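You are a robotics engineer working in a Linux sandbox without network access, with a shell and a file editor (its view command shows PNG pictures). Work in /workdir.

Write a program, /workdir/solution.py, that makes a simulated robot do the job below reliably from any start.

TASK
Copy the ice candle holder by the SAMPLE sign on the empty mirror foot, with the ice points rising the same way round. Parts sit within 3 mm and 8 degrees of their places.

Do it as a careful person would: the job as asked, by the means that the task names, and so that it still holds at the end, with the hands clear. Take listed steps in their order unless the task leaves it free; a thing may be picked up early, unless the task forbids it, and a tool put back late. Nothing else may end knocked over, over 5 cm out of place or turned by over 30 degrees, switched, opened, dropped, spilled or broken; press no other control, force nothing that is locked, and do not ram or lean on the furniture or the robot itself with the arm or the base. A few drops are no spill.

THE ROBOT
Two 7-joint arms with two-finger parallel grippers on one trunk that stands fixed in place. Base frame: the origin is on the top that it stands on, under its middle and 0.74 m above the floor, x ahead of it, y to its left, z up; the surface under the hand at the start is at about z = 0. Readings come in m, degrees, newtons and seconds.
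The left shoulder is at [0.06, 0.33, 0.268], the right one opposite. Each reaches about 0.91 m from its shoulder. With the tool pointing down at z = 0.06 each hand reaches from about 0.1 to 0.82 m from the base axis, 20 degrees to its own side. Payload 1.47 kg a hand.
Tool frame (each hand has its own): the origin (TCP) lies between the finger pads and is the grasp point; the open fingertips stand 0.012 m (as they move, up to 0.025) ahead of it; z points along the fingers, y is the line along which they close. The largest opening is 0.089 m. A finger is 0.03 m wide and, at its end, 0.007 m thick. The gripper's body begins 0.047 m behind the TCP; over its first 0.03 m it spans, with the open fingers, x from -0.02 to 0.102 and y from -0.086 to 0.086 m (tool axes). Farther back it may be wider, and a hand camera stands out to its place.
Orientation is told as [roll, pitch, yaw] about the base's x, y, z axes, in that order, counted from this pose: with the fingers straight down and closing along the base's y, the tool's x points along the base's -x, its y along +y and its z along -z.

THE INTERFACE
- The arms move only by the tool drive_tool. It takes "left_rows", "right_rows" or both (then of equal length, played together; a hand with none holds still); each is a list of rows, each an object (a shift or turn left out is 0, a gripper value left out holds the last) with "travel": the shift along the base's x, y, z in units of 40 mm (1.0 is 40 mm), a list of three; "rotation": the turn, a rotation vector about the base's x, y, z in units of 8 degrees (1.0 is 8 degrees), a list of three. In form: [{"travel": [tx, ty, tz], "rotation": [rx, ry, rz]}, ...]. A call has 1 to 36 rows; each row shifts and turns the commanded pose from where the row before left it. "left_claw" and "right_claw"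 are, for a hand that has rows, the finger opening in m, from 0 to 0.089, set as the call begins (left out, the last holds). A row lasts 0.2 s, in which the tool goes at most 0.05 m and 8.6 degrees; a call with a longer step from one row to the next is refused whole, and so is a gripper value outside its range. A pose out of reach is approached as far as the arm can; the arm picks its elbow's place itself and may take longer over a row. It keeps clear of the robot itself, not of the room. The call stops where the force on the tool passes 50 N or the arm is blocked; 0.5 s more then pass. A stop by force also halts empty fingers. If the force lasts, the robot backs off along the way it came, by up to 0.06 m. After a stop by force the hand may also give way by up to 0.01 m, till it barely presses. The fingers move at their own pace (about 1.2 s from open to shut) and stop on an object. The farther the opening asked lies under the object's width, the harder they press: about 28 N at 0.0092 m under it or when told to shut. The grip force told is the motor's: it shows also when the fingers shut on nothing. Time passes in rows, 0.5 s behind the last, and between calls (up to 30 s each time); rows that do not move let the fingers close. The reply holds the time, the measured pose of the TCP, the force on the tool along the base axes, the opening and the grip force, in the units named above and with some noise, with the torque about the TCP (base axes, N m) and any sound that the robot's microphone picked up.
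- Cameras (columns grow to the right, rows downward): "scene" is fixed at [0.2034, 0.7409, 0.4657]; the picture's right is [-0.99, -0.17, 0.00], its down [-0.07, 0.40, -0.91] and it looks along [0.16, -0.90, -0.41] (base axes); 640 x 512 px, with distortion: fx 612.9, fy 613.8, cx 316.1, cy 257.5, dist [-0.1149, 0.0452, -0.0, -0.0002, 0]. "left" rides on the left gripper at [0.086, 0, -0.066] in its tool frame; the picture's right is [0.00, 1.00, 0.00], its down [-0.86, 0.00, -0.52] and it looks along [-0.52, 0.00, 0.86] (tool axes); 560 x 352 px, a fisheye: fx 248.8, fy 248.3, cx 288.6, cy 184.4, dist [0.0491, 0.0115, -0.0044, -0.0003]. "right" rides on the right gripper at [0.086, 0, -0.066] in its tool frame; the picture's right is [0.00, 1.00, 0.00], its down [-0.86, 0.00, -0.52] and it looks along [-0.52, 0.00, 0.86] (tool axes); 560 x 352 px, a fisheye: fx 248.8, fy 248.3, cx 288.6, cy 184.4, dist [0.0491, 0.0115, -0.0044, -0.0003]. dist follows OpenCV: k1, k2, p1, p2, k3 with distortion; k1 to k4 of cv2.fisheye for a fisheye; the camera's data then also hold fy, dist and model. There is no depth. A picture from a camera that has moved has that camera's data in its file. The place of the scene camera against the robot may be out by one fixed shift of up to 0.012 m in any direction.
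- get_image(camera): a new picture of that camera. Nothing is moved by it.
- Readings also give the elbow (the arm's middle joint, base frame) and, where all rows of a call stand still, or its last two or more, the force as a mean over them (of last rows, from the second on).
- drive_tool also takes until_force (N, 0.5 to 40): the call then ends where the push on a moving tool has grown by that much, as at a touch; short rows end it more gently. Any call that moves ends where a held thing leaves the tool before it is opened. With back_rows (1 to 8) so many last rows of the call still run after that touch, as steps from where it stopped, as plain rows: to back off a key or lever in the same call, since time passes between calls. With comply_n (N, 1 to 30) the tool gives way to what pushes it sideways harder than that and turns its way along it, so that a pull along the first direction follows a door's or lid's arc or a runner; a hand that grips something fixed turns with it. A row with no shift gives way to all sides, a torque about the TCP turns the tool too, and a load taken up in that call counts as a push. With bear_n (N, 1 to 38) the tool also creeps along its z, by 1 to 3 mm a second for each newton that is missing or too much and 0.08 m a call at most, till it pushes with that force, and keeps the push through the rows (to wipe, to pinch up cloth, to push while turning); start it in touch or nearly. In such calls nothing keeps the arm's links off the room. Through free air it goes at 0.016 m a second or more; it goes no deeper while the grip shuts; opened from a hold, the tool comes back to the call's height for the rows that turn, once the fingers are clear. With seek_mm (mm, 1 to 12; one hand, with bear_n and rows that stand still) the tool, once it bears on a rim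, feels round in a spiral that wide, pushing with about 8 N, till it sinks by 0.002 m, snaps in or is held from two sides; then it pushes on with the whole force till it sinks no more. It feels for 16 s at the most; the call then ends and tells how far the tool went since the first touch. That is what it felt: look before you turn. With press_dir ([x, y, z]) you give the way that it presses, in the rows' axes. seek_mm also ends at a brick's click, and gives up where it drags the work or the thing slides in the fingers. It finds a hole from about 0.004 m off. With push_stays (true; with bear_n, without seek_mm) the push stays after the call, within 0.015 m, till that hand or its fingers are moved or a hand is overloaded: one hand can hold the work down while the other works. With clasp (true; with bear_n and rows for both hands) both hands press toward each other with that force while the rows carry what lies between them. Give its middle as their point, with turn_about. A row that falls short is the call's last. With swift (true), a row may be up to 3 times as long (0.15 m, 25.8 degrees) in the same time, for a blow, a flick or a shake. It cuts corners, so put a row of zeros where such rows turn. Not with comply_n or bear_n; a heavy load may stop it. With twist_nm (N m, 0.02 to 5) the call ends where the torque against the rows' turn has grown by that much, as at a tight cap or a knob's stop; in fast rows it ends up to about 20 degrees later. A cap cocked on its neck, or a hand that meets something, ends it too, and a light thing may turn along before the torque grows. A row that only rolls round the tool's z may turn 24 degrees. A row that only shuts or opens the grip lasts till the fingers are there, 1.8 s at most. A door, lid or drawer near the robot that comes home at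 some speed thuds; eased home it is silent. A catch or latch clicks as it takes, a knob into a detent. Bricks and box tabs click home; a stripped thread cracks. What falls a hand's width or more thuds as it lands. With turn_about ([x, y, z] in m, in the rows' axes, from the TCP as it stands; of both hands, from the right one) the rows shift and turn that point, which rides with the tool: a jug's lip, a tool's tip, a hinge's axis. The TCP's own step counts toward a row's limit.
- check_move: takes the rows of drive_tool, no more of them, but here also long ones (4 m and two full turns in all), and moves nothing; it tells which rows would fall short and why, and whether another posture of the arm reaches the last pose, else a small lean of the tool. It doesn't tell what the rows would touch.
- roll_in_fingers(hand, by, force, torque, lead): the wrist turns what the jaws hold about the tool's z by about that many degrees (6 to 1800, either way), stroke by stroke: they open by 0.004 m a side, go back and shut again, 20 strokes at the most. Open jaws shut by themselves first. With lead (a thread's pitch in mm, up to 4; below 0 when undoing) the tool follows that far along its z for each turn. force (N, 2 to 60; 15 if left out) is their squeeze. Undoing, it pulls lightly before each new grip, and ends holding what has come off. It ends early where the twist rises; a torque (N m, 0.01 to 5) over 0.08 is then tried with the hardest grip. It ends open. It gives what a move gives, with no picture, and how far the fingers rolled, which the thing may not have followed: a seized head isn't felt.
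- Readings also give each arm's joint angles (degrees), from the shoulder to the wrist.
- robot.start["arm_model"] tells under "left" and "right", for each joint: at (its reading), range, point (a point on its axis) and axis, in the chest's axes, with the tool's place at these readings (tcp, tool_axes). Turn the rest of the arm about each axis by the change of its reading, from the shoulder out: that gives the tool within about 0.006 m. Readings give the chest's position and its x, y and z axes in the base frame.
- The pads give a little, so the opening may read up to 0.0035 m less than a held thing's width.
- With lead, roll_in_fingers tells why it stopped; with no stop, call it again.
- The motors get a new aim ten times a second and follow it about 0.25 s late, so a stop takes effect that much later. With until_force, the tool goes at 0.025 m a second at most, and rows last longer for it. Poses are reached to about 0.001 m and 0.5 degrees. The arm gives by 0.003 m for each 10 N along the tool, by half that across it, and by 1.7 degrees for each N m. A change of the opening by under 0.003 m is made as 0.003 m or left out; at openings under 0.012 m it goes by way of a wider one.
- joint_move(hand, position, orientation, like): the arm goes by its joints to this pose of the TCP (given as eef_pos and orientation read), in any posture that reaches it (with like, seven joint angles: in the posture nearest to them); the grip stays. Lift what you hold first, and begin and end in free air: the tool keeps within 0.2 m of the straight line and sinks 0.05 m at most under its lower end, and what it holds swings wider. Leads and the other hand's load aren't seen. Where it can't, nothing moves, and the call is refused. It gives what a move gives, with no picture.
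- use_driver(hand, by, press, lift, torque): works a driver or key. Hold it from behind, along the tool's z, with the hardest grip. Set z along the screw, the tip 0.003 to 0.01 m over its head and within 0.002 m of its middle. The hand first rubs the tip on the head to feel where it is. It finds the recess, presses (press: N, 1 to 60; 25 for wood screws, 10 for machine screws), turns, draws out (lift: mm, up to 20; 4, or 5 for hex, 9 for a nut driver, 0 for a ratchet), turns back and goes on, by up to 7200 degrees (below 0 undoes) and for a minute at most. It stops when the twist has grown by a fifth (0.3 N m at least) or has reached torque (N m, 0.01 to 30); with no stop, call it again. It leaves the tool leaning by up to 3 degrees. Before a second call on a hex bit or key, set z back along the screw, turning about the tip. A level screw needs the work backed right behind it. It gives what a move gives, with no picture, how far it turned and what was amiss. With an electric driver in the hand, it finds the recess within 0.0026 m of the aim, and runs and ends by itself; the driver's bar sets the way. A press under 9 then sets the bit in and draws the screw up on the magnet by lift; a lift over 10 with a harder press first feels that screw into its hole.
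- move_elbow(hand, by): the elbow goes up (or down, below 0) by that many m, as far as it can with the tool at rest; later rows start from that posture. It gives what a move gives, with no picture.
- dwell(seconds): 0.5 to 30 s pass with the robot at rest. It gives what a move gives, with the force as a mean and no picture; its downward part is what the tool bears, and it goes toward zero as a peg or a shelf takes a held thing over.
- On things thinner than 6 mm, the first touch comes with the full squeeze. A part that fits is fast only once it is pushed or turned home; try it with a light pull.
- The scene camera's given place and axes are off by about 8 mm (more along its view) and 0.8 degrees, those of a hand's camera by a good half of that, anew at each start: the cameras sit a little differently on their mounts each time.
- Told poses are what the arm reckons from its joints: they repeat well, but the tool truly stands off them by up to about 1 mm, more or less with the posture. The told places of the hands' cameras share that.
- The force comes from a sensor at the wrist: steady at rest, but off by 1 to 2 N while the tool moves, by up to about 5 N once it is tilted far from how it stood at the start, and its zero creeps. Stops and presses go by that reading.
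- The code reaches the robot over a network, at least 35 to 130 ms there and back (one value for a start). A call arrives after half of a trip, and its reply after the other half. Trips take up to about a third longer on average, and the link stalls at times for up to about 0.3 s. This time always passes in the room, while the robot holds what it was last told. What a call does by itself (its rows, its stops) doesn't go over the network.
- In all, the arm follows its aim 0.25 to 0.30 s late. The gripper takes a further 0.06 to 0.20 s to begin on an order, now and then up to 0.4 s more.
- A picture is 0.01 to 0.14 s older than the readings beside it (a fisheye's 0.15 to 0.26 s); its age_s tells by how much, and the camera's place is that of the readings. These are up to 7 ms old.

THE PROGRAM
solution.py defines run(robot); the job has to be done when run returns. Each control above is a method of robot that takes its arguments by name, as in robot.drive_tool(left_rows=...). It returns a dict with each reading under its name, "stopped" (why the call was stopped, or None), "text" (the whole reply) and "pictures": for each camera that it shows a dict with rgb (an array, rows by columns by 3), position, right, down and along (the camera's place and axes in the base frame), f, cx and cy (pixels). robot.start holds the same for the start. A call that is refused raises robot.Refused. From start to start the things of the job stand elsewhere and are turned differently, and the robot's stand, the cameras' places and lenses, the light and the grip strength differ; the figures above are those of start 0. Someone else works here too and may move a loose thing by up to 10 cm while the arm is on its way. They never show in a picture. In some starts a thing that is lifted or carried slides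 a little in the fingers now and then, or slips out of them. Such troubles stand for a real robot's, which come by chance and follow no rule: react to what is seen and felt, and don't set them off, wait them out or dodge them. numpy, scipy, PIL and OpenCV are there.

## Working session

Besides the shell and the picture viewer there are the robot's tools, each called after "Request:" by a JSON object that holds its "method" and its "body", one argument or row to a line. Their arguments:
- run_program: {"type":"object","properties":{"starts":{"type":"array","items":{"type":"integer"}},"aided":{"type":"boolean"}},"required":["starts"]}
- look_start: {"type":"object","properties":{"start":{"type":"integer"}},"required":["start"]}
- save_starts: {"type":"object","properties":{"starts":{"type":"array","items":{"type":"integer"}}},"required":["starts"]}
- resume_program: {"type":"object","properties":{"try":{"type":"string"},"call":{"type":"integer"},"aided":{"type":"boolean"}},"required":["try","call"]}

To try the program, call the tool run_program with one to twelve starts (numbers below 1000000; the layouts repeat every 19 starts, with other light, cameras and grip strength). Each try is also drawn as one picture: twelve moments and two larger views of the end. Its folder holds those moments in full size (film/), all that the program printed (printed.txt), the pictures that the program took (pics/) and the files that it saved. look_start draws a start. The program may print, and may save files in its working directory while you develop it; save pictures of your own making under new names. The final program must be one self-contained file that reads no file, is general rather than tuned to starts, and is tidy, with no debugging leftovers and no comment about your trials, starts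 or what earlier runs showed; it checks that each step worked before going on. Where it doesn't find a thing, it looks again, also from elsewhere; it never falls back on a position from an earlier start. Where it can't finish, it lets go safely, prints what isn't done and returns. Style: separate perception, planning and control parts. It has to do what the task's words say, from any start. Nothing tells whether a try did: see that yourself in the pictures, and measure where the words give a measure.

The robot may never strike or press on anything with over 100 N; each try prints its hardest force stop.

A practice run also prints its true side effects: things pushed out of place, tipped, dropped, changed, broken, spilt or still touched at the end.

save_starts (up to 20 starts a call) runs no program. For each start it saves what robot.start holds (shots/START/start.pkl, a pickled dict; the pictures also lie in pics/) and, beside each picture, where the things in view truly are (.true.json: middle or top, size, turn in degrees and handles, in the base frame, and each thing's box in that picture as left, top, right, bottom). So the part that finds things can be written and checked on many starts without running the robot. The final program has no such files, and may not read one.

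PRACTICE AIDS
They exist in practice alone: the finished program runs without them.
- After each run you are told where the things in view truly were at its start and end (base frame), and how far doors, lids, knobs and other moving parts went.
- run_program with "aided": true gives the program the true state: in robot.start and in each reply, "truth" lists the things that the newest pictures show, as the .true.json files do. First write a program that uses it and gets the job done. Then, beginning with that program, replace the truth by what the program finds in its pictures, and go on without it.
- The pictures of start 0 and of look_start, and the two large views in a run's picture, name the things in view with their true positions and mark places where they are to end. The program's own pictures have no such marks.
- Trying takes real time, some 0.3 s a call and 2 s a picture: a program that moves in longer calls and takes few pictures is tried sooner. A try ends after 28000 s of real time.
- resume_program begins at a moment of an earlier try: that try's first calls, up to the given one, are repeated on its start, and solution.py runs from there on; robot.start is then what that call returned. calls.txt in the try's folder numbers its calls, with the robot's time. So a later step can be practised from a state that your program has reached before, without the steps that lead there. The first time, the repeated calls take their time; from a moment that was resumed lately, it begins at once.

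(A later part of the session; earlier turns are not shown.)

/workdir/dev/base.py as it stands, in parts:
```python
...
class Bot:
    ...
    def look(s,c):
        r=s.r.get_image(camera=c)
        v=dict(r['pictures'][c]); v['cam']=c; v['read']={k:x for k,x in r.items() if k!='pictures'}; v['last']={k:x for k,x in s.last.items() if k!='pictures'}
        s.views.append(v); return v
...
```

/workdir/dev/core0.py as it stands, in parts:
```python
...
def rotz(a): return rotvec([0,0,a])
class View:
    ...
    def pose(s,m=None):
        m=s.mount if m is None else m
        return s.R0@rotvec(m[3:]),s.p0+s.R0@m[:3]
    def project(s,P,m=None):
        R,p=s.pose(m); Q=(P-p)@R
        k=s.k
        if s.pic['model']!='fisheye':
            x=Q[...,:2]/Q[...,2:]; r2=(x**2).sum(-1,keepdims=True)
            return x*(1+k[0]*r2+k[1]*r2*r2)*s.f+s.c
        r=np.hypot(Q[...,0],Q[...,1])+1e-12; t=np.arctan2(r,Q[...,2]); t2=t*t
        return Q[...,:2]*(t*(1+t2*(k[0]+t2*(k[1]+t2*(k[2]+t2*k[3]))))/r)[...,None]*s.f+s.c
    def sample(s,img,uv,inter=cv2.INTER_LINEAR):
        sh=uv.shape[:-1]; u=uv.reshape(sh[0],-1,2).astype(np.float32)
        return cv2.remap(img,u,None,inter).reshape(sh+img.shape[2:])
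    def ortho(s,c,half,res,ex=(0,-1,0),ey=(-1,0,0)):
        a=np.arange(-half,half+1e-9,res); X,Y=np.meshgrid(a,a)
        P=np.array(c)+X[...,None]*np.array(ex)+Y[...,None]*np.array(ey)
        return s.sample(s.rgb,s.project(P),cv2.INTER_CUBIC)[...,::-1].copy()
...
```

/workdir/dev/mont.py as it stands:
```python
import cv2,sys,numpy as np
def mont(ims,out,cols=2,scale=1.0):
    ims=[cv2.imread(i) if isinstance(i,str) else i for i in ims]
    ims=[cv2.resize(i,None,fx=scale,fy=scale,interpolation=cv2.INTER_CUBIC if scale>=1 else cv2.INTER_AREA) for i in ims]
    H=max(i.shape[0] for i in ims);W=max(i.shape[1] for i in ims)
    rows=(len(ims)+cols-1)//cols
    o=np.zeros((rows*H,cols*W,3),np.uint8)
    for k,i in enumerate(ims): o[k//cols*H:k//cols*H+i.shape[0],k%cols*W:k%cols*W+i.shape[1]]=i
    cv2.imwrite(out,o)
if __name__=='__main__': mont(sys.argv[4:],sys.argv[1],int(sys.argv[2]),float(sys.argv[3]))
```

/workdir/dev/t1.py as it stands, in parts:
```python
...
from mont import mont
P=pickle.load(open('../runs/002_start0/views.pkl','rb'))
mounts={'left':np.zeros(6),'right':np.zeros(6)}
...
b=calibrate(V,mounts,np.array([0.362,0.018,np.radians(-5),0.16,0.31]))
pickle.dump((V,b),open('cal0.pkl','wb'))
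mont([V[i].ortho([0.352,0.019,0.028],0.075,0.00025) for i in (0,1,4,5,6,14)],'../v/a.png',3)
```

View /workdir/v/a.png

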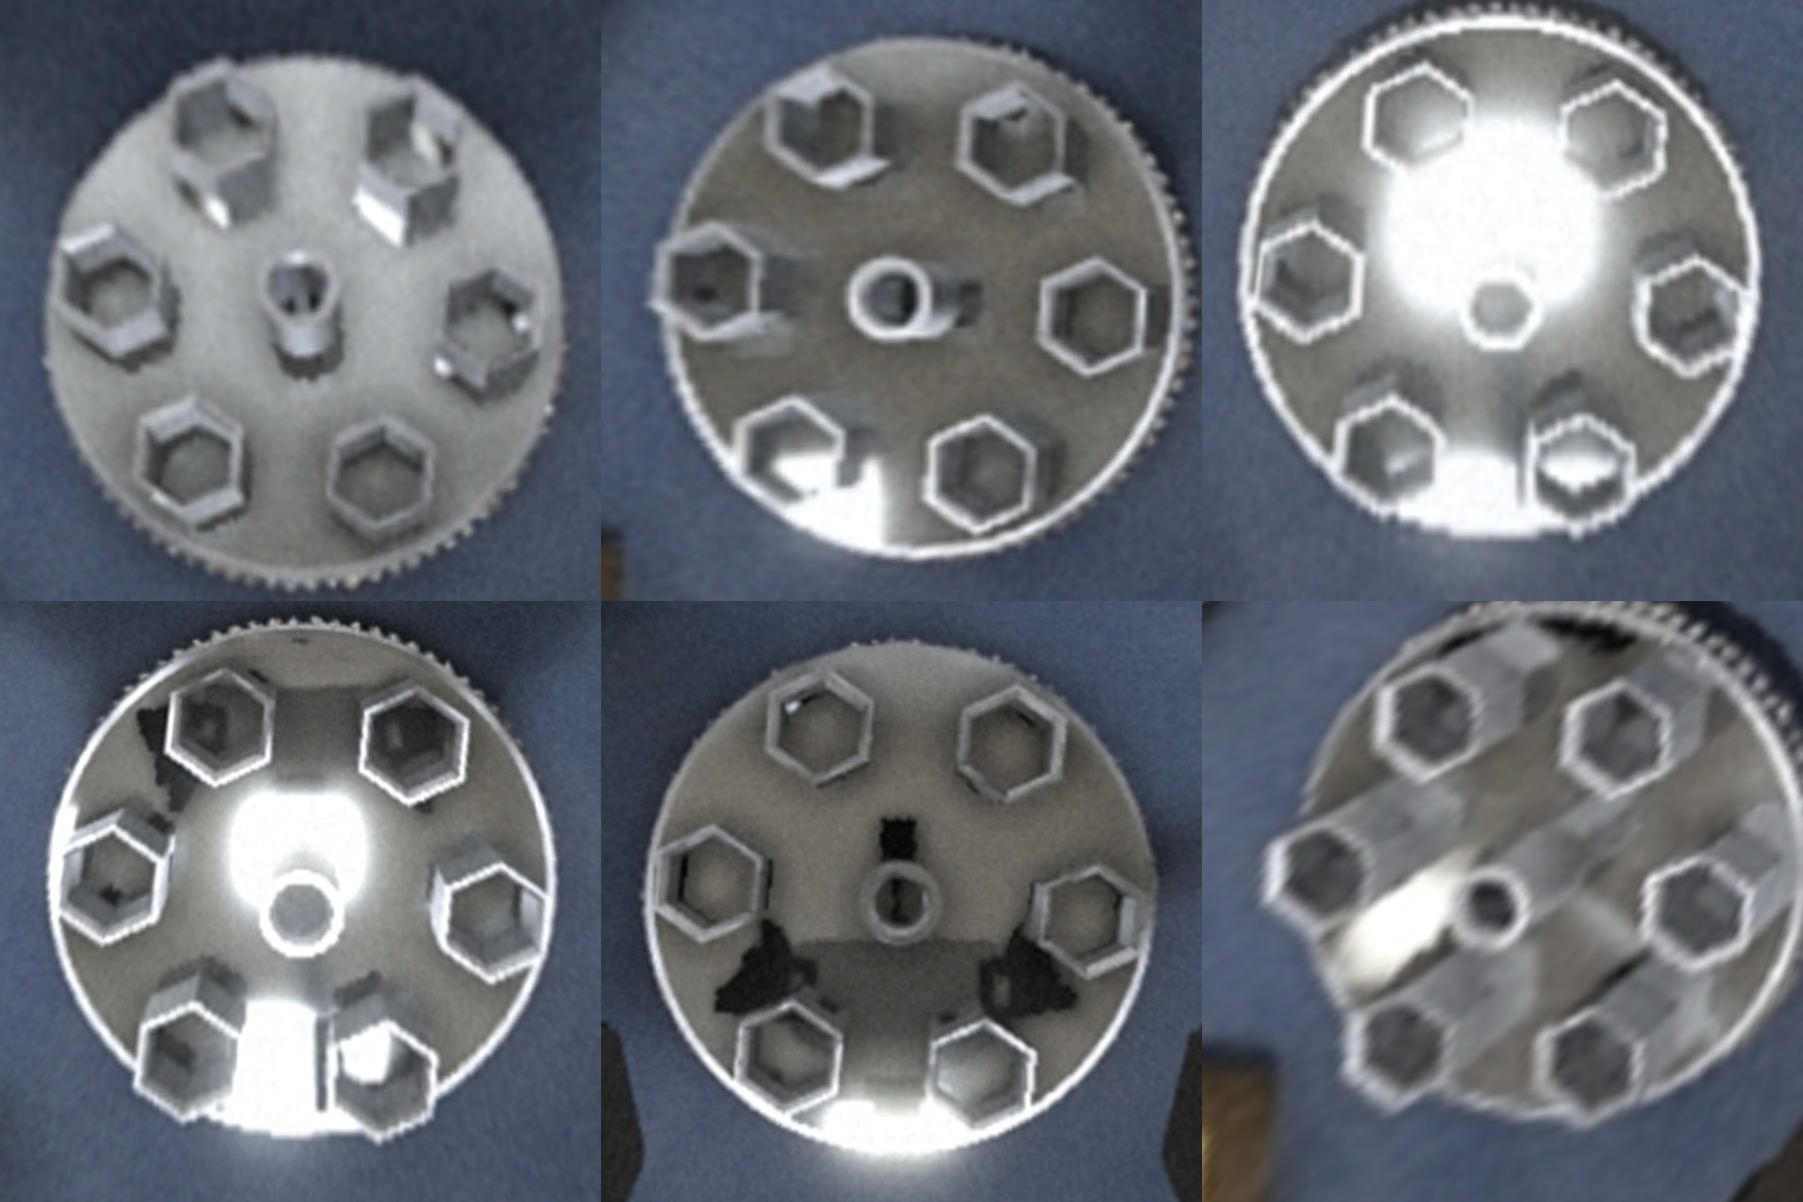

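```bash
cd /workdir/dev; cat > t2.py <<'EOF'
from core0 import *
from mont import mont
from scipy.optimize import minimize
V,b=pickle.load(open('cal0.pkl','rb'))
def rims(x,d):
    cx,cy,z,a,R,h=x; P=[]
    for k in range(6):
        for j in range(6):
            t=np.linspace(-.4,.4,7)*0.012
            P.append(np.c_[np.full(7,h+d),t,0*t]@rotz(a+j*np.pi/3).T+rotz(a+k*np.pi/3)@[R,0,0]+[cx,cy,z])
    return np.vstack(P)
def ring(x,d):
    cx,cy,z,R=x; t=np.linspace(0,6.28,90); return np.c_[cx+(R+d)*np.cos(t),cy+(R+d)*np.sin(t),z+0*t]
for v in V: v.L=np.log(v.img.mean(-1)+10)
def sc(f,x,vs,w=0.0022):
    s=0
    for v in vs:
        I=[v.sample(v.L,v.project(f(x,d)),cv2.INTER_CUBIC) for d in (-w,0,w)]
        s+=np.minimum(I[1]-I[0],I[1]-I[2]).mean()
    return -s
def opt(f,x0,vs,st,**k):
    x0=np.array(x0);r=minimize(lambda x:sc(f,x,vs,**k),x0,method='Nelder-Mead',options=dict(initial_simplex=np.vstack([x0,x0+np.diag(st)]),xatol=1e-5,fatol=1e-5)); return np.round(r.x,5),round(r.fun,3)
vs=[V[i] for i in (1,4,5,6,7)]
print(opt(rims,[.3525,.019,.028,-.09,.048,.012],vs,[.001,.001,.001,.02,.001,.0005]))
for v in vs: print(opt(lambda x,d:rims([*x,.048,.012],d),[.3525,.019,.028,-.09],[v],[.001,.001,.001,.02]))
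print(opt(ring,[.3525,.019,.032,.0085],vs,[.001]*4,w=.003))
print(opt(ring,[.3525,.019,.018,.066],vs,[.001]*4))
def side(v,c,half=0.045,res=0.00015):
    R,p=v.pose(); d=np.array(c)-p; d[2]=0; d/=np.linalg.norm(d); ex=np.cross(d,[0,0,1])
    im=v.ortho(c,half,res,ex,(0,0,-1))
    for z in np.arange(0,0.13,0.01):
        y=int((c[2]+half-z)/res); cv2.line(im,(0,y),(40,y),(0,0,255)); cv2.line(im,(295,y),(305,y),(0,0,255)); cv2.putText(im,'%d'%round(z*1000),(42,y+4),0,0.5,(0,255,255))
    for x in np.arange(-.04,.041,.01): cv2.line(im,(int((x+half)/res),580),(int((x+half)/res),600),(0,0,255))
    print('elev',np.degrees(np.arctan2(p[2]-c[2],np.hypot(*(p-c)[:2]))))
    return im
P=pickle.load(open('../runs/002_start0/views.pkl','rb'))
S=[View(p,np.zeros(6)) for p in P if p['cam']=='scene']
mont([side(V[12],[.468,-.132,.045]),side(V[13],[.468,-.132,.045]),side(V[13],[.417,-.246,.035]),side(V[12],[.276,-.1,.08]),side(V[12],[.3525,.019,.035]),side(S[0],[.457,.175,.075])],'../v/a.png',3)
ims=[]
for s in S:
    im=s.ortho([0.3,0.3,0.32],0.11,0.00025,(-1,0,0),(0,0,-1)); ims.append(im)
d=pickle.load(open('../shots/0/start.pkl','rb'))
ims.append(View(d['pictures']['scene'],np.zeros(6)).ortho([0.4348-0.02,0.1588,0.2682+0.07],0.11,0.00025,(-1,0,0),(0,0,-1)))
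for im in ims:
    im[:]=(255*(im/255.)**0.6).astype(np.uint8)
    for k in range(40,881,80):
        for j in range(0,881,80): cv2.circle(im,(k,j),2,(0,0,255),-1)
mont(ims,'../v/b.png',3,0.7)
EOF
python3 t2.py
```

```text
(array([ 0.35213,  0.01915,  0.02875, -0.09435,  0.04658,  0.01197]), np.float64(0.338))
(array([ 0.35345,  0.017  ,  0.02886, -0.07801]), np.float64(0.054))
(array([ 0.35202,  0.02005,  0.02788, -0.08142]), np.float64(0.05))
(array([ 0.35083,  0.01896,  0.02655, -0.10105]), np.float64(0.059))
(array([ 0.34758,  0.01966,  0.02688, -0.09637]), np.float64(0.031))
(array([ 0.35271,  0.01947,  0.02869, -0.09939]), np.float64(0.052))
(array([0.35221, 0.01899, 0.03247, 0.00858]), np.float64(-1.321))
(array([0.35255, 0.019  , 0.01877, 0.06622]), np.float64(-1.067))
elev 33.48970834351712
elev 28.451398494451446
elev 33.21660510661943
elev 7.796979416839722
elev 17.635905797746087
elev 32.2123078760655
```

View /workdir/v/a.png

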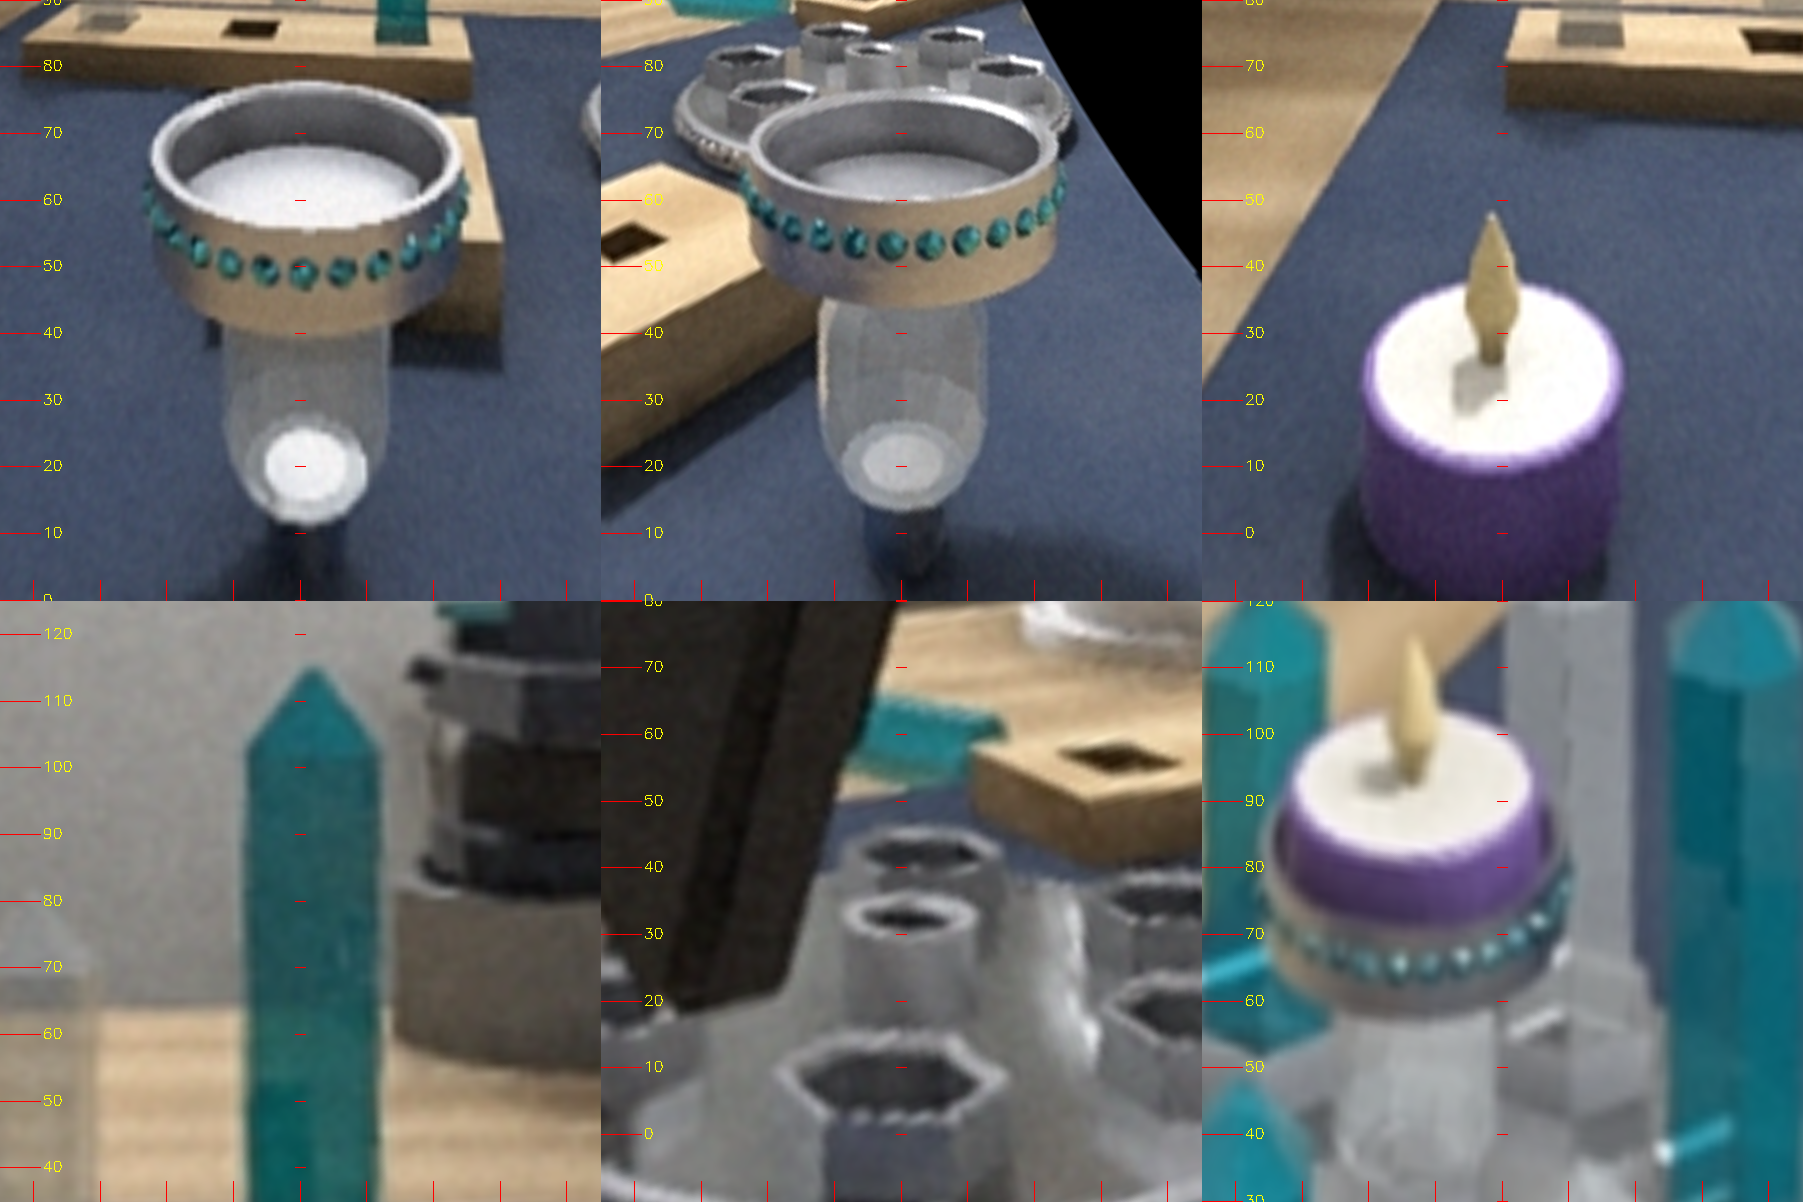

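View /workdir/v/b.png

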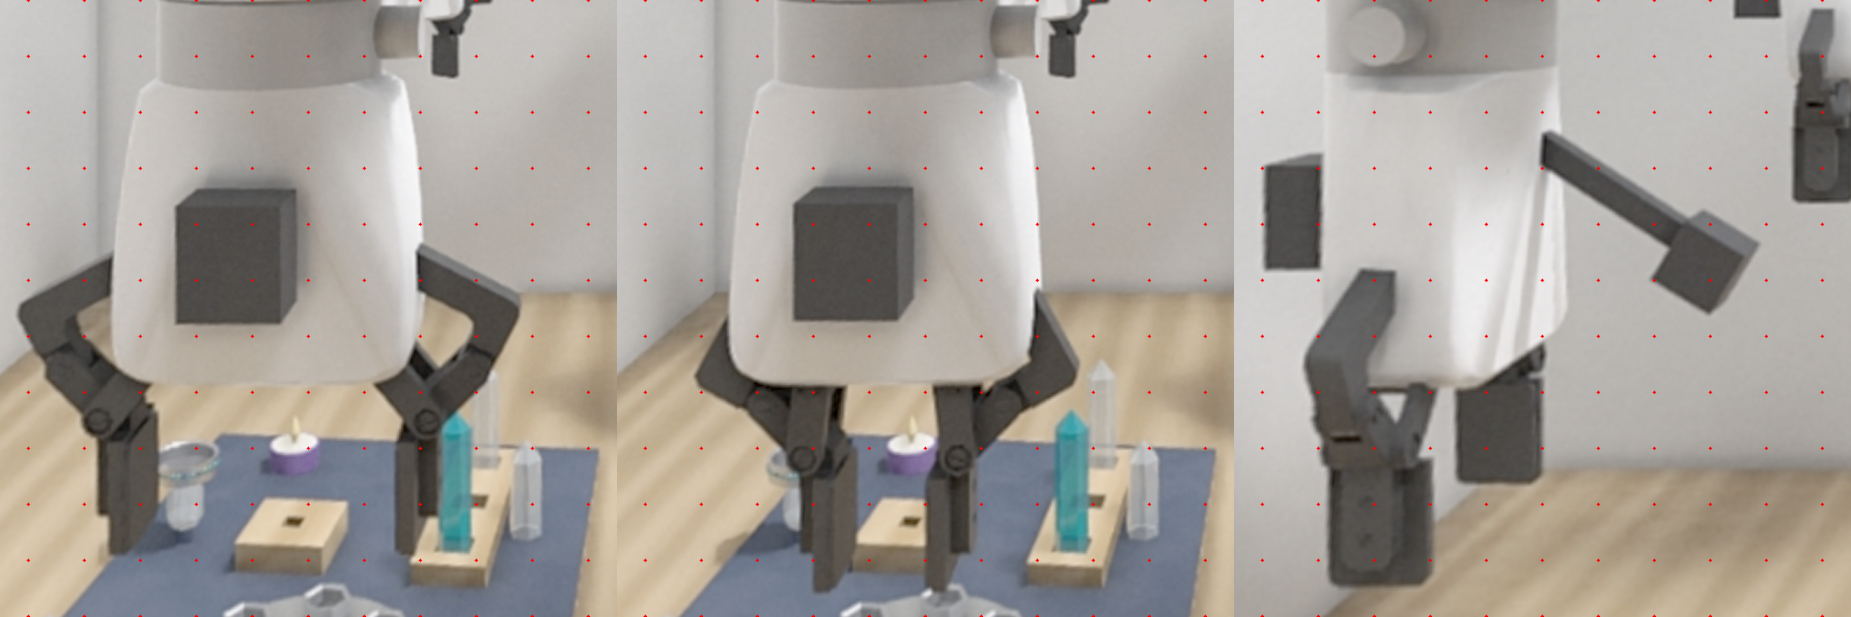

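```bash
cd /workdir; cat > solution.py <<'EOF'
import numpy as np, cv2, pickle, time
from scipy.spatial.transform import Rotation as Rot
R0=np.diag([-1.,1.,-1.])
SH={'left':np.array([0.06,0.33]),'right':np.array([0.06,-0.33])}
SG={'left':1,'right':-1}
def rpy(r,p,y): return Rot.from_euler('xyz',[r,p,y],degrees=True).as_matrix()@R0
class Bot:
    def __init__(s,robot):
        s.r=robot; s.last=robot.start; s.views=[]
        for c in ('left','right','scene'):
            v=dict(robot.start['pictures'][c]); v['cam']=c; v['truth']=robot.start.get('truth'); v['last']={k:x for k,x in s.last.items() if k!='pictures'}; s.views.append(v)
    def go(s,h,p,pitch,yaw):
        p0=np.array(s.last[h+'_eef_pos']); o=np.array(s.last[h+'_orientation']); p=np.array(p)
        az=lambda q:np.degrees(np.arctan2(*(q[:2]-SH[h])[::-1]))
        q=s.last[h+'_joint angles']
        d=min([yaw-o[2]+k*360 for k in (-2,-1,0,1,2)],key=lambda d:abs(q[6]+SG[h]*(d-az(p)+az(p0)))+0.1*abs(d))
        o1=np.array([0,pitch,o[2]+d]); n=int(max(np.linalg.norm(p-p0)/0.045,np.linalg.norm(o1-o)/8))+1
        Rs=[rpy(*(o+(o1-o)*i/n)) for i in range(n+1)]
        rows=[{'travel':((p-p0)/n/0.04).tolist(),'rotation':(Rot.from_matrix(b@a.T).as_rotvec(degrees=True)/8).tolist()} for a,b in zip(Rs,Rs[1:])]+[{}]*2
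        for i in range(0,len(rows),36):
            s.last=s.r.drive_tool(**{h+'_rows':rows[i:i+36]})
            if s.last['stopped']: print('STOP',s.last['stopped']); break
        e=np.linalg.norm(p-s.last[h+'_eef_pos'])
        if e>0.002: print(h,'want',np.round(p,4),'got',s.last[h+'_eef_pos'],s.last[h+'_joint angles'])
    def look(s,c):
        r=s.r.get_image(camera=c)
        v=dict(r['pictures'][c]); v['cam']=c; v['truth']=r.get('truth'); v['last']={k:x for k,x in s.last.items() if k!='pictures'}
        s.views.append(v); return v
def run(robot):
    b=Bot(robot)
    b.go('right',[0.28,-0.55,0.3],0,-90)
    for h in ('left','right'):
        g=SG[h]
        for x,y,yaw in [(0.22,0.12,10),(0.20,0.03,80),(0.38,0.0,90),(0.34,0.25,110),(0.32,0.14,180),(0.52,0.14,190),(0.35,0.37,250)]:
            R=rpy(0,15,g*yaw)
            b.go(h,np.array([x,g*y-0.02,0.30])-R@[0.086,0,-0.066],15,g*yaw); b.look(h)
        b.go(h,[0.28,g*0.55,0.3],0,g*180)
    b.look('scene')
    pickle.dump(b.views,open('views.pkl','wb'))
EOF
```

```text
(no output)
```

Request:
{"method": "run_program", "body": {
  "starts": [0,1,2,3,4,5,6,7,8,9],
  "aided": true
}}

```text
start 0: the program ran to its end; ended at 43 s after 32 calls; force stops 0; side effects: none; picture: runs/004_start0/film.png
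truly, at the start (base frame, m): empty mirror foot middle [0.352, 0.019, 0.02], turned -95.0 degrees; stemmed candle cup middle [0.468, -0.132, 0.039], turned -71.0 degrees; purple tea light middle [0.417, -0.246, 0.028], turned 95.0 degrees; clear ice point middle [0.267, 0.192, 0.033], turned -95.0 degrees; teal ice point middle [0.225, 0.235, 0.035], turned -48.0 degrees; clear ice point middle [0.23, -0.143, 0.041], turned 133.0 degrees; teal ice point middle [0.166, 0.127, 0.01], turned 82.0 degrees; clear ice point middle [0.265, -0.219, 0.057], turned -95.0 degrees; teal ice point middle [0.276, -0.1, 0.063], turned -95.0 degrees; finished ice candle holder middle [0.457, 0.175, 0.064], turned -95.0 degrees; sample sign middle [0.345, 0.216, 0.022], turned -95.0 degrees; left ice rack middle [0.267, 0.192, 0.016], turned -95.0 degrees; blue project board middle [0.362, 0.018, 0.004], turned -95.0 degrees; goblet stand middle [0.39, -0.12, 0.018], turned -95.0 degrees; right ice rack middle [0.271, -0.159, 0.016], turned -95.0 degrees
truly, at the end (base frame, m): empty mirror foot middle [0.352, 0.019, 0.02], turned -95.0 degrees; stemmed candle cup middle [0.468, -0.132, 0.039], turned -71.0 degrees; purple tea light middle [0.417, -0.246, 0.028], turned 95.0 degrees; clear ice point middle [0.267, 0.192, 0.033], turned -95.0 degrees; teal ice point middle [0.225, 0.235, 0.035], turned -48.0 degrees; clear ice point middle [0.23, -0.143, 0.041], turned 133.0 degrees; teal ice point middle [0.166, 0.127, 0.01], turned 82.0 degrees; clear ice point middle [0.265, -0.219, 0.057], turned -95.0 degrees; teal ice point middle [0.276, -0.1, 0.063], turned -95.0 degrees; red tape gun middle [0.162, 0.699, 0.029], turned 10.0 degrees; sample sign middle [0.345, 0.216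, 0.022], turned -95.0 degrees

start 1: the program ran to its end; ended at 44 s after 32 calls; force stops 0; side effects: none; picture: runs/004_start1/film.png
truly, at the start (base frame, m): empty mirror foot middle [0.362, -0.04, 0.02], turned -91.0 degrees; stemmed candle cup middle [0.506, -0.217, 0.039], turned -167.0 degrees; purple tea light middle [0.361, -0.304, 0.028], turned -178.0 degrees; clear ice point middle [0.176, 0.2, 0.021], turned -152.0 degrees; teal ice point middle [0.297, 0.304, 0.01], turned -69.0 degrees; clear ice point middle [0.219, -0.204, 0.041], turned 56.0 degrees; teal ice point middle [0.163, 0.088, 0.039], turned 132.0 degrees; clear ice point middle [0.294, -0.285, 0.057], turned -91.0 degrees; teal ice point middle [0.295, -0.165, 0.063], turned -91.0 degrees; goblet stand middle [0.41, -0.176, 0.018], turned -91.0 degrees; finished ice candle holder middle [0.454, 0.124, 0.064], turned -91.0 degrees; sample sign middle [0.339, 0.155, 0.022], turned -91.0 degrees; right ice rack middle [0.295, -0.225, 0.016], turned -91.0 degrees; left ice rack middle [0.264, 0.126, 0.016], turned -91.0 degrees; blue project board middle [0.372, -0.041, 0.004], turned -91.0 degrees
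truly, at the end (base frame, m): empty mirror foot middle [0.362, -0.04, 0.02], turned -91.0 degrees; stemmed candle cup middle [0.506, -0.217, 0.039], turned -167.0 degrees; purple tea light middle [0.361, -0.304, 0.028], turned -178.0 degrees; clear ice point middle [0.176, 0.2, 0.021], turned -152.0 degrees; teal ice point middle [0.297, 0.304, 0.01], turned -69.0 degrees; clear ice point middle [0.219, -0.204, 0.041], turned 56.0 degrees; teal ice point middle [0.163, 0.088, 0.039], turned 132.0 degrees; clear ice point middle [0.294, -0.285, 0.057], turned -91.0 degrees; teal ice point middle [0.295, -0.165, 0.063], turned -91.0 degrees; red tape gun middle [0.162, 0.649, 0.029], turned 10.0 degrees; right ice rack middle [0.295, -0.225, 0.016], turned -91.0 degrees; brown carton right wall middle [0.133, 0.845, 0.004], turned to 2.0 degrees (shut 90.0, open 0.0)
truly, parts that move: brown carton right wall turns from 90 (shut) to 0 (open) degrees: 2 at the start, 2 to 2 on the way, 2 at the end; brown carton back top flap turns from 90 (shut) to 0 (open) degrees: 0 at the start, 0 to 0 on the way, 0 at the end

start 2: the program ran to its end; ended at 48 s after 32 calls; force stops 0; side effects: none; picture: runs/004_start2/film.png
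truly, at the start (base frame, m): empty mirror foot middle [0.325, -0.096, 0.02], turned -89.0 degrees; stemmed candle cup middle [0.442, -0.139, 0.039], turned -177.0 degrees; purple tea light middle [0.433, -0.307, 0.028], turned -104.0 degrees; clear ice point middle [0.145, 0.068, 0.01], turned 122.0 degrees; teal ice point middle [0.145, 0.103, 0.01], turned -82.0 degrees; clear ice point middle [0.154, -0.291, 0.033], turned -178.0 degrees; teal ice point middle [0.144, -0.017, 0.039], turned -180.0 degrees; clear ice point middle [0.264, -0.342, 0.057], turned -89.0 degrees; teal ice point middle [0.262, -0.222, 0.063], turned -89.0 degrees; finished ice candle holder middle [0.413, 0.07, 0.064], turned -89.0 degrees; blue project board middle [0.335, -0.096, 0.004], turned -89.0 degrees; goblet stand middle [0.377, -0.23, 0.018], turned -89.0 degrees; sample sign middle [0.298, 0.099, 0.022], turned -89.0 degrees; right ice rack middle [0.263, -0.282, 0.016], turned -89.0 degrees; left ice rack middle [0.223, 0.068, 0.016], turned -89.0 degrees
truly, at the end (base frame, m): empty mirror foot middle [0.325, -0.096, 0.02], turned -89.0 degrees; stemmed candle cup middle [0.442, -0.139, 0.039], turned -177.0 degrees; purple tea light middle [0.433, -0.307, 0.028], turned -104.0 degrees; clear ice point middle [0.145, 0.068, 0.01], turned 122.0 degrees; teal ice point middle [0.145, 0.103, 0.01], turned -82.0 degrees; clear ice point middle [0.154, -0.291, 0.033], turned -178.0 degrees; teal ice point middle [0.144, -0.017, 0.039], turned -180.0 degrees; clear ice point middle [0.264, -0.342, 0.057], turned -89.0 degrees; teal ice point middle [0.262, -0.222, 0.063], turned -89.0 degrees; red tape gun middle [0.112, 0.599, 0.029], turned 10.0 degrees; right ice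 rack middle [0.263, -0.282, 0.016], turned -89.0 degrees; brown carton right top flap middle [0.164, 0.795, 0.004], turned to -0.0 degrees (shut 90.0, open 0.0); brown carton back top flap middle [0.168, 0.823, 0.01], turned to 0.0 degrees (shut 90.0, open 0.0); brown carton right wall middle [0.083, 0.795, 0.004], turned to 2.0 degrees (shut 90.0, open 0.0); goblet stand middle [0.377, -0.23, 0.018], turned -89.0 degrees; brown carton back wall middle [0.083, 0.823, 0.01], turned to 178.0 degrees (shut 90.0, open 0.0)
truly, parts that move: brown carton right top flap turns from 90 (shut) to 0 (open) degrees: -0 at the start, -0 to -0 on the way, -0 at the end; brown carton back top flap turns from 90 (shut) to 0 (open) degrees: 0 at the start, 0 to 0 on the way, 0 at the end; brown carton right wall turns from 90 (shut) to 0 (open) degrees: 2 at the start, 2 to 2 on the way, 2 at the end; brown carton back wall turns from 90 (shut) to 0 (open) degrees: 178 at the start, 178 to 178 on the way, 178 at the end
right want [ 0.28 -0.55  0.3 ] got [0.2811, -0.5482, 0.2984] [-22.0, -35.0, -17.1, 135.1, -10.1, 78.9, -124.2]

start 3: the program ran to its end; ended at 44 s after 32 calls; force stops 0; side effects: none; picture: runs/004_start3/film.png
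truly, at the start (base frame, m): empty mirror foot middle [0.363, 0.015, 0.02], turned -90.0 degrees; stemmed candle cup middle [0.365, -0.214, 0.039], turned 98.0 degrees; purple tea light middle [0.482, -0.243, 0.028], turned -142.0 degrees; clear ice point middle [0.194, 0.119, 0.021], turned -3.0 degrees; teal ice point middle [0.196, 0.255, 0.027], turned 131.0 degrees; clear ice point middle [0.201, -0.136, 0.033], turned 173.0 degrees; teal ice point middle [0.264, 0.078, 0.047], turned -156.0 degrees; clear ice point middle [0.298, -0.23, 0.057], turned -90.0 degrees; teal ice point middle [0.298, -0.11, 0.063], turned -90.0 degrees; finished ice candle holder middle [0.453, 0.18, 0.064], turned -90.0 degrees; goblet stand middle [0.413, -0.12, 0.018], turned -90.0 degrees; sample sign middle [0.338, 0.21, 0.022], turned -90.0 degrees; right ice rack middle [0.298, -0.17, 0.016], turned -90.0 degrees; left ice rack middle [0.263, 0.18, 0.016], turned -90.0 degrees; blue project board middle [0.373, 0.015, 0.004], turned -90.0 degrees
truly, at the end (base frame, m): empty mirror foot middle [0.363, 0.015, 0.02], turned -90.0 degrees; stemmed candle cup middle [0.365, -0.214, 0.039], turned 98.0 degrees; purple tea light middle [0.482, -0.243, 0.028], turned -142.0 degrees; clear ice point middle [0.194, 0.119, 0.021], turned -3.0 degrees; teal ice point middle [0.196, 0.255, 0.027], turned 131.0 degrees; clear ice point middle [0.201, -0.136, 0.033], turned 173.0 degrees; teal ice point middle [0.264, 0.078, 0.047], turned -156.0 degrees; clear ice point middle [0.298, -0.23, 0.057], turned -90.0 degrees; teal ice point middle [0.298, -0.11, 0.063], turned -90.0 degrees; red tape gun middle [0.162, 0.699, 0.029], turned 10.0 degrees; sample sign middle [0.338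, 0.21, 0.022], turned -90.0 degrees

start 4: the program ran to its end; ended at 45 s after 32 calls; force stops 0; side effects: none; picture: runs/004_start4/film.png
truly, at the start (base frame, m): empty mirror foot middle [0.363, 0.013, 0.02], turned -89.0 degrees; stemmed candle cup middle [0.406, -0.254, 0.039], turned 162.0 degrees; purple tea light middle [0.496, -0.242, 0.028], turned 53.0 degrees; clear ice point middle [0.304, 0.136, 0.029], turned -13.0 degrees; teal ice point middle [0.277, 0.314, 0.035], turned -116.0 degrees; clear ice point middle [0.224, -0.157, 0.041], turned 3.0 degrees; teal ice point middle [0.221, 0.114, 0.047], turned -19.0 degrees; clear ice point middle [0.301, -0.233, 0.057], turned -89.0 degrees; teal ice point middle [0.299, -0.113, 0.063], turned -89.0 degrees; finished ice candle holder middle [0.451, 0.179, 0.064], turned -89.0 degrees; sample sign middle [0.336, 0.207, 0.022], turned -89.0 degrees; goblet stand middle [0.415, -0.122, 0.018], turned -89.0 degrees; left ice rack middle [0.261, 0.177, 0.016], turned -89.0 degrees; right ice rack middle [0.3, -0.173, 0.016], turned -89.0 degrees; blue project board middle [0.373, 0.013, 0.004], turned -89.0 degrees
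truly, at the end (base frame, m): empty mirror foot middle [0.363, 0.013, 0.02], turned -89.0 degrees; stemmed candle cup middle [0.406, -0.254, 0.039], turned 162.0 degrees; purple tea light middle [0.496, -0.242, 0.028], turned 53.0 degrees; clear ice point middle [0.304, 0.136, 0.029], turned -13.0 degrees; teal ice point middle [0.277, 0.314, 0.035], turned -116.0 degrees; clear ice point middle [0.224, -0.157, 0.041], turned 3.0 degrees; teal ice point middle [0.221, 0.114, 0.047], turned -19.0 degrees; clear ice point middle [0.301, -0.233, 0.057], turned -89.0 degrees; teal ice point middle [0.299, -0.113, 0.063], turned -89.0 degrees; red tape gun middle [0.162, 0.699, 0.029], turned 10.0 degrees; sample sign middle [0.336, 0.207, 0.022], turned -89.0 degrees

start 5: the program ran to its end; ended at 45 s after 32 calls; force stops 0; side effects: none; picture: runs/004_start5/film.png
truly, at the start (base frame, m): empty mirror foot middle [0.405, -0.014, 0.02], turned 87.0 degrees; stemmed candle cup middle [0.464, -0.29, 0.039], turned -57.0 degrees; purple tea light middle [0.511, -0.131, 0.028], turned -126.0 degrees; clear ice point middle [0.177, 0.153, 0.01], turned 101.0 degrees; teal ice point middle [0.241, 0.284, 0.035], turned 135.0 degrees; clear ice point middle [0.227, -0.201, 0.041], turned 168.0 degrees; teal ice point middle [0.223, 0.075, 0.047], turned -49.0 degrees; clear ice point middle [0.315, -0.267, 0.057], turned -87.0 degrees; teal ice point middle [0.308, -0.147, 0.063], turned -87.0 degrees; goblet stand middle [0.424, -0.151, 0.018], turned -87.0 degrees; right ice rack middle [0.312, -0.207, 0.016], turned -87.0 degrees; finished ice candle holder middle [0.446, 0.151, 0.064], turned -87.0 degrees; blue project board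 middle [0.376, -0.018, 0.004], turned -87.0 degrees; sample sign middle [0.33, 0.174, 0.022], turned -87.0 degrees; left ice rack middle [0.256, 0.14, 0.016], turned -87.0 degrees
truly, at the end (base frame, m): empty mirror foot middle [0.405, -0.014, 0.02], turned 87.0 degrees; stemmed candle cup middle [0.464, -0.29, 0.039], turned -57.0 degrees; purple tea light middle [0.511, -0.131, 0.028], turned -126.0 degrees; clear ice point middle [0.177, 0.153, 0.01], turned 101.0 degrees; teal ice point middle [0.241, 0.284, 0.035], turned 135.0 degrees; clear ice point middle [0.227, -0.201, 0.041], turned 168.0 degrees; teal ice point middle [0.223, 0.075, 0.047], turned -49.0 degrees; clear ice point middle [0.315, -0.267, 0.057], turned -87.0 degrees; teal ice point middle [0.308, -0.147, 0.063], turned -87.0 degrees; red tape gun middle [0.162, 0.649, 0.029], turned 10.0 degrees; brown carton right wall middle [0.133, 0.845, 0.004], turned to 2.0 degrees (shut 90.0, open 0.0); right ice rack middle [0.312, -0.207, 0.016], turned -87.0 degrees
truly, parts that move: brown carton right wall turns from 90 (shut) to 0 (open) degrees: 2 at the start, 2 to 2 on the way, 2 at the end

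start 6: the program ran to its end; ended at 43 s after 32 calls; force stops 0; side effects: none; picture: runs/004_start6/film.png
truly, at the start (base frame, m): empty mirror foot middle [0.324, -0.02, 0.02], turned -89.0 degrees; stemmed candle cup middle [0.336, -0.279, 0.039], turned 1.0 degrees; purple tea light middle [0.456, -0.289, 0.028], turned -78.0 degrees; clear ice point middle [0.142, 0.109, 0.021], turned -87.0 degrees; teal ice point middle [0.118, 0.218, 0.027], turned 97.0 degrees; clear ice point middle [0.214, -0.162, 0.041], turned 10.0 degrees; teal ice point middle [0.157, 0.016, 0.039], turned -102.0 degrees; clear ice point middle [0.261, -0.266, 0.057], turned -89.0 degrees; teal ice point middle [0.26, -0.146, 0.063], turned -89.0 degrees; finished ice candle holder middle [0.412, 0.146, 0.064], turned -89.0 degrees; goblet stand middle [0.375, -0.155, 0.018], turned -89.0 degrees; sample sign middle [0.297, 0.174, 0.022], turned -89.0 degrees; right ice rack middle [0.261, -0.206, 0.016], turned -89.0 degrees; blue project board middle [0.334, -0.02, 0.004], turned -89.0 degrees; left ice rack middle [0.222, 0.144, 0.016], turned -89.0 degrees
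truly, at the end (base frame, m): empty mirror foot middle [0.324, -0.02, 0.02], turned -89.0 degrees; stemmed candle cup middle [0.336, -0.279, 0.039], turned 1.0 degrees; purple tea light middle [0.456, -0.289, 0.028], turned -78.0 degrees; clear ice point middle [0.142, 0.109, 0.021], turned -87.0 degrees; teal ice point middle [0.118, 0.218, 0.027], turned 97.0 degrees; clear ice point middle [0.214, -0.162, 0.041], turned 10.0 degrees; teal ice point middle [0.157, 0.016, 0.039], turned -102.0 degrees; clear ice point middle [0.261, -0.266, 0.057], turned -89.0 degrees; teal ice point middle [0.26, -0.146, 0.063], turned -89.0 degrees; red tape gun middle [0.112, 0.649, 0.029], turned 10.0 degrees; brown carton right top flap middle [0.164, 0.845, 0.004], turned to -0.0 degrees (shut 90.0, open 0.0); right ice rack middle [0.261, -0.206, 0.016], turned -89.0 degrees; brown carton back top flap middle [0.168, 0.873, 0.01], turned to 0.0 degrees (shut 90.0, open 0.0)
truly, parts that move: brown carton right top flap turns from 90 (shut) to 0 (open) degrees: -0 at the start, -0 to -0 on the way, -0 at the end; brown carton back top flap turns from 90 (shut) to 0 (open) degrees: 0 at the start, 0 to 0 on the way, 0 at the end

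start 7: the program ran to its end; ended at 45 s after 32 calls; force stops 0; side effects: none; picture: runs/004_start7/film.png
truly, at the start (base frame, m): empty mirror foot middle [0.364, 0.022, 0.02], turned -90.0 degrees; stemmed candle cup middle [0.388, -0.271, 0.039], turned -115.0 degrees; purple tea light middle [0.478, -0.269, 0.028], turned 20.0 degrees; clear ice point middle [0.181, 0.173, 0.021], turned 47.0 degrees; teal ice point middle [0.245, 0.297, 0.035], turned 103.0 degrees; clear ice point middle [0.233, -0.167, 0.041], turned 46.0 degrees; teal ice point middle [0.25, 0.079, 0.047], turned 103.0 degrees; clear ice point middle [0.299, -0.223, 0.057], turned -90.0 degrees; teal ice point middle [0.299, -0.103, 0.063], turned -90.0 degrees; finished ice candle holder middle [0.454, 0.187, 0.064], turned -90.0 degrees; goblet stand middle [0.414, -0.113, 0.018], turned -90.0 degrees; sample sign middle [0.339, 0.217, 0.022], turned -90.0 degrees; right ice rack middle [0.299, -0.163, 0.016], turned -90.0 degrees; left ice rack middle [0.264, 0.187, 0.016], turned -90.0 degrees; blue project board middle [0.374, 0.022, 0.004], turned -90.0 degrees
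truly, at the end (base frame, m): empty mirror foot middle [0.364, 0.022, 0.02], turned -90.0 degrees; stemmed candle cup middle [0.388, -0.271, 0.039], turned -115.0 degrees; purple tea light middle [0.478, -0.269, 0.028], turned 20.0 degrees; clear ice point middle [0.181, 0.173, 0.021], turned 47.0 degrees; teal ice point middle [0.245, 0.297, 0.035], turned 103.0 degrees; clear ice point middle [0.233, -0.167, 0.041], turned 46.0 degrees; teal ice point middle [0.25, 0.079, 0.047], turned 103.0 degrees; clear ice point middle [0.299, -0.223, 0.057], turned -90.0 degrees; teal ice point middle [0.299, -0.103, 0.063], turned -90.0 degrees; red tape gun middle [0.162, 0.699, 0.029], turned 10.0 degrees; sample sign middle [0.339, 0.217, 0.022], turned -90.0 degrees

start 8: the program ran to its end; ended at 44 s after 32 calls; force stops 0; side effects: none; picture: runs/004_start8/film.png
truly, at the start (base frame, m): empty mirror foot middle [0.315, -0.056, 0.02], turned -91.0 degrees; stemmed candle cup middle [0.389, -0.353, 0.039], turned 31.0 degrees; purple tea light middle [0.453, -0.152, 0.028], turned -170.0 degrees; clear ice point middle [0.17, 0.072, 0.029], turned -107.0 degrees; teal ice point middle [0.157, 0.199, 0.027], turned -116.0 degrees; clear ice point middle [0.118, -0.223, 0.01], turned 88.0 degrees; teal ice point middle [0.124, 0.003, 0.039], turned 116.0 degrees; clear ice point middle [0.244, -0.299, 0.057], turned -91.0 degrees; teal ice point middle [0.247, -0.179, 0.063], turned -91.0 degrees; finished ice candle holder middle [0.409, 0.107, 0.064], turned -91.0 degrees; sample sign middle [0.294, 0.14, 0.022], turned -91.0 degrees; goblet stand middle [0.362, -0.192, 0.018], turned -91.0 degrees; blue project board middle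 [0.325, -0.056, 0.004], turned -91.0 degrees; left ice rack middle [0.219, 0.112, 0.016], turned -91.0 degrees; right ice rack middle [0.245, -0.239, 0.016], turned -91.0 degrees
truly, at the end (base frame, m): empty mirror foot middle [0.315, -0.056, 0.02], turned -91.0 degrees; stemmed candle cup middle [0.389, -0.353, 0.039], turned 31.0 degrees; purple tea light middle [0.453, -0.152, 0.028], turned -170.0 degrees; clear ice point middle [0.17, 0.072, 0.029], turned -107.0 degrees; teal ice point middle [0.157, 0.199, 0.027], turned -116.0 degrees; clear ice point middle [0.118, -0.223, 0.01], turned 88.0 degrees; teal ice point middle [0.124, 0.003, 0.039], turned 116.0 degrees; clear ice point middle [0.244, -0.299, 0.057], turned -91.0 degrees; teal ice point middle [0.247, -0.179, 0.063], turned -91.0 degrees; red tape gun middle [0.112, 0.649, 0.029], turned 10.0 degrees; right ice rack middle [0.245, -0.239, 0.016], turned -91.0 degrees; brown carton right top flap middle [0.164, 0.845, 0.004], turned to -0.0 degrees (shut 90.0, open 0.0); brown carton back top flap middle [0.168, 0.873, 0.01], turned to 0.0 degrees (shut 90.0, open 0.0)
truly, parts that move: brown carton right top flap turns from 90 (shut) to 0 (open) degrees: -0 at the start, -0 to -0 on the way, -0 at the end; brown carton back top flap turns from 90 (shut) to 0 (open) degrees: 0 at the start, 0 to 0 on the way, 0 at the end

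start 9: the program ran to its end; ended at 43 s after 32 calls; force stops 0; side effects: none; picture: runs/004_start9/film.png
truly, at the start (base frame, m): empty mirror foot middle [0.37, -0.094, 0.02], turned -90.0 degrees; stemmed candle cup middle [0.409, -0.33, 0.039], turned 105.0 degrees; purple tea light middle [0.475, -0.135, 0.028], turned 94.0 degrees; clear ice point middle [0.195, 0.117, 0.021], turned 54.0 degrees; teal ice point middle [0.182, 0.145, 0.01], turned 99.0 degrees; clear ice point middle [0.254, -0.259, 0.041], turned 95.0 degrees; teal ice point middle [0.221, 0.047, 0.047], turned -12.0 degrees; clear ice point middle [0.306, -0.339, 0.057], turned -90.0 degrees; teal ice point middle [0.306, -0.219, 0.063], turned -90.0 degrees; goblet stand middle [0.421, -0.228, 0.018], turned -90.0 degrees; finished ice candle holder middle [0.459, 0.072, 0.064], turned -90.0 degrees; right ice rack middle [0.306, -0.279, 0.016], turned -90.0 degrees; sample sign middle [0.343, 0.101, 0.022], turned -90.0 degrees; blue project board middle [0.38, -0.093, 0.004], turned -90.0 degrees; left ice rack middle [0.269, 0.071, 0.016], turned -90.0 degrees
truly, at the end (base frame, m): empty mirror foot middle [0.37, -0.094, 0.02], turned -90.0 degrees; stemmed candle cup middle [0.409, -0.33, 0.039], turned 105.0 degrees; purple tea light middle [0.475, -0.135, 0.028], turned 94.0 degrees; clear ice point middle [0.195, 0.117, 0.021], turned 54.0 degrees; teal ice point middle [0.182, 0.145, 0.01], turned 99.0 degrees; clear ice point middle [0.254, -0.259, 0.041], turned 95.0 degrees; teal ice point middle [0.221, 0.047, 0.047], turned -12.0 degrees; clear ice point middle [0.306, -0.339, 0.057], turned -90.0 degrees; teal ice point middle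 [0.306, -0.219, 0.063], turned -90.0 degrees; red tape gun middle [0.162, 0.599, 0.029], turned 10.0 degrees; brown carton right top flap middle [0.214, 0.795, 0.004], turned to -0.0 degrees (shut 90.0, open 0.0); right ice rack middle [0.306, -0.279, 0.016], turned -90.0 degrees; brown carton back top flap middle [0.218, 0.823, 0.01], turned to 0.0 degrees (shut 90.0, open 0.0); brown carton right wall middle [0.133, 0.795, 0.004], turned to 2.0 degrees (shut 90.0, open 0.0); brown carton back wall middle [0.133, 0.823, 0.01], turned to 178.0 degrees (shut 90.0, open 0.0); brown carton right bottom flap middle [0.052, 0.795, 0.004], turned to -0.0 degrees (shut 90.0, open 0.0)
truly, parts that move: brown carton right top flap turns from 90 (shut) to 0 (open) degrees: -0 at the start, -0 to -0 on the way, -0 at the end; brown carton back top flap turns from 90 (shut) to 0 (open) degrees: 0 at the start, 0 to 0 on the way, 0 at the end; brown carton right wall turns from 90 (shut) to 0 (open) degrees: 2 at the start, 2 to 2 on the way, 2 at the end; brown carton back wall turns from 90 (shut) to 0 (open) degrees: 178 at the start, 178 to 178 on the way, 178 at the end; brown carton right bottom flap turns from 90 (shut) to 0 (open) degrees: -0 at the start, -0 to -0 on the way, -0 at the end
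```

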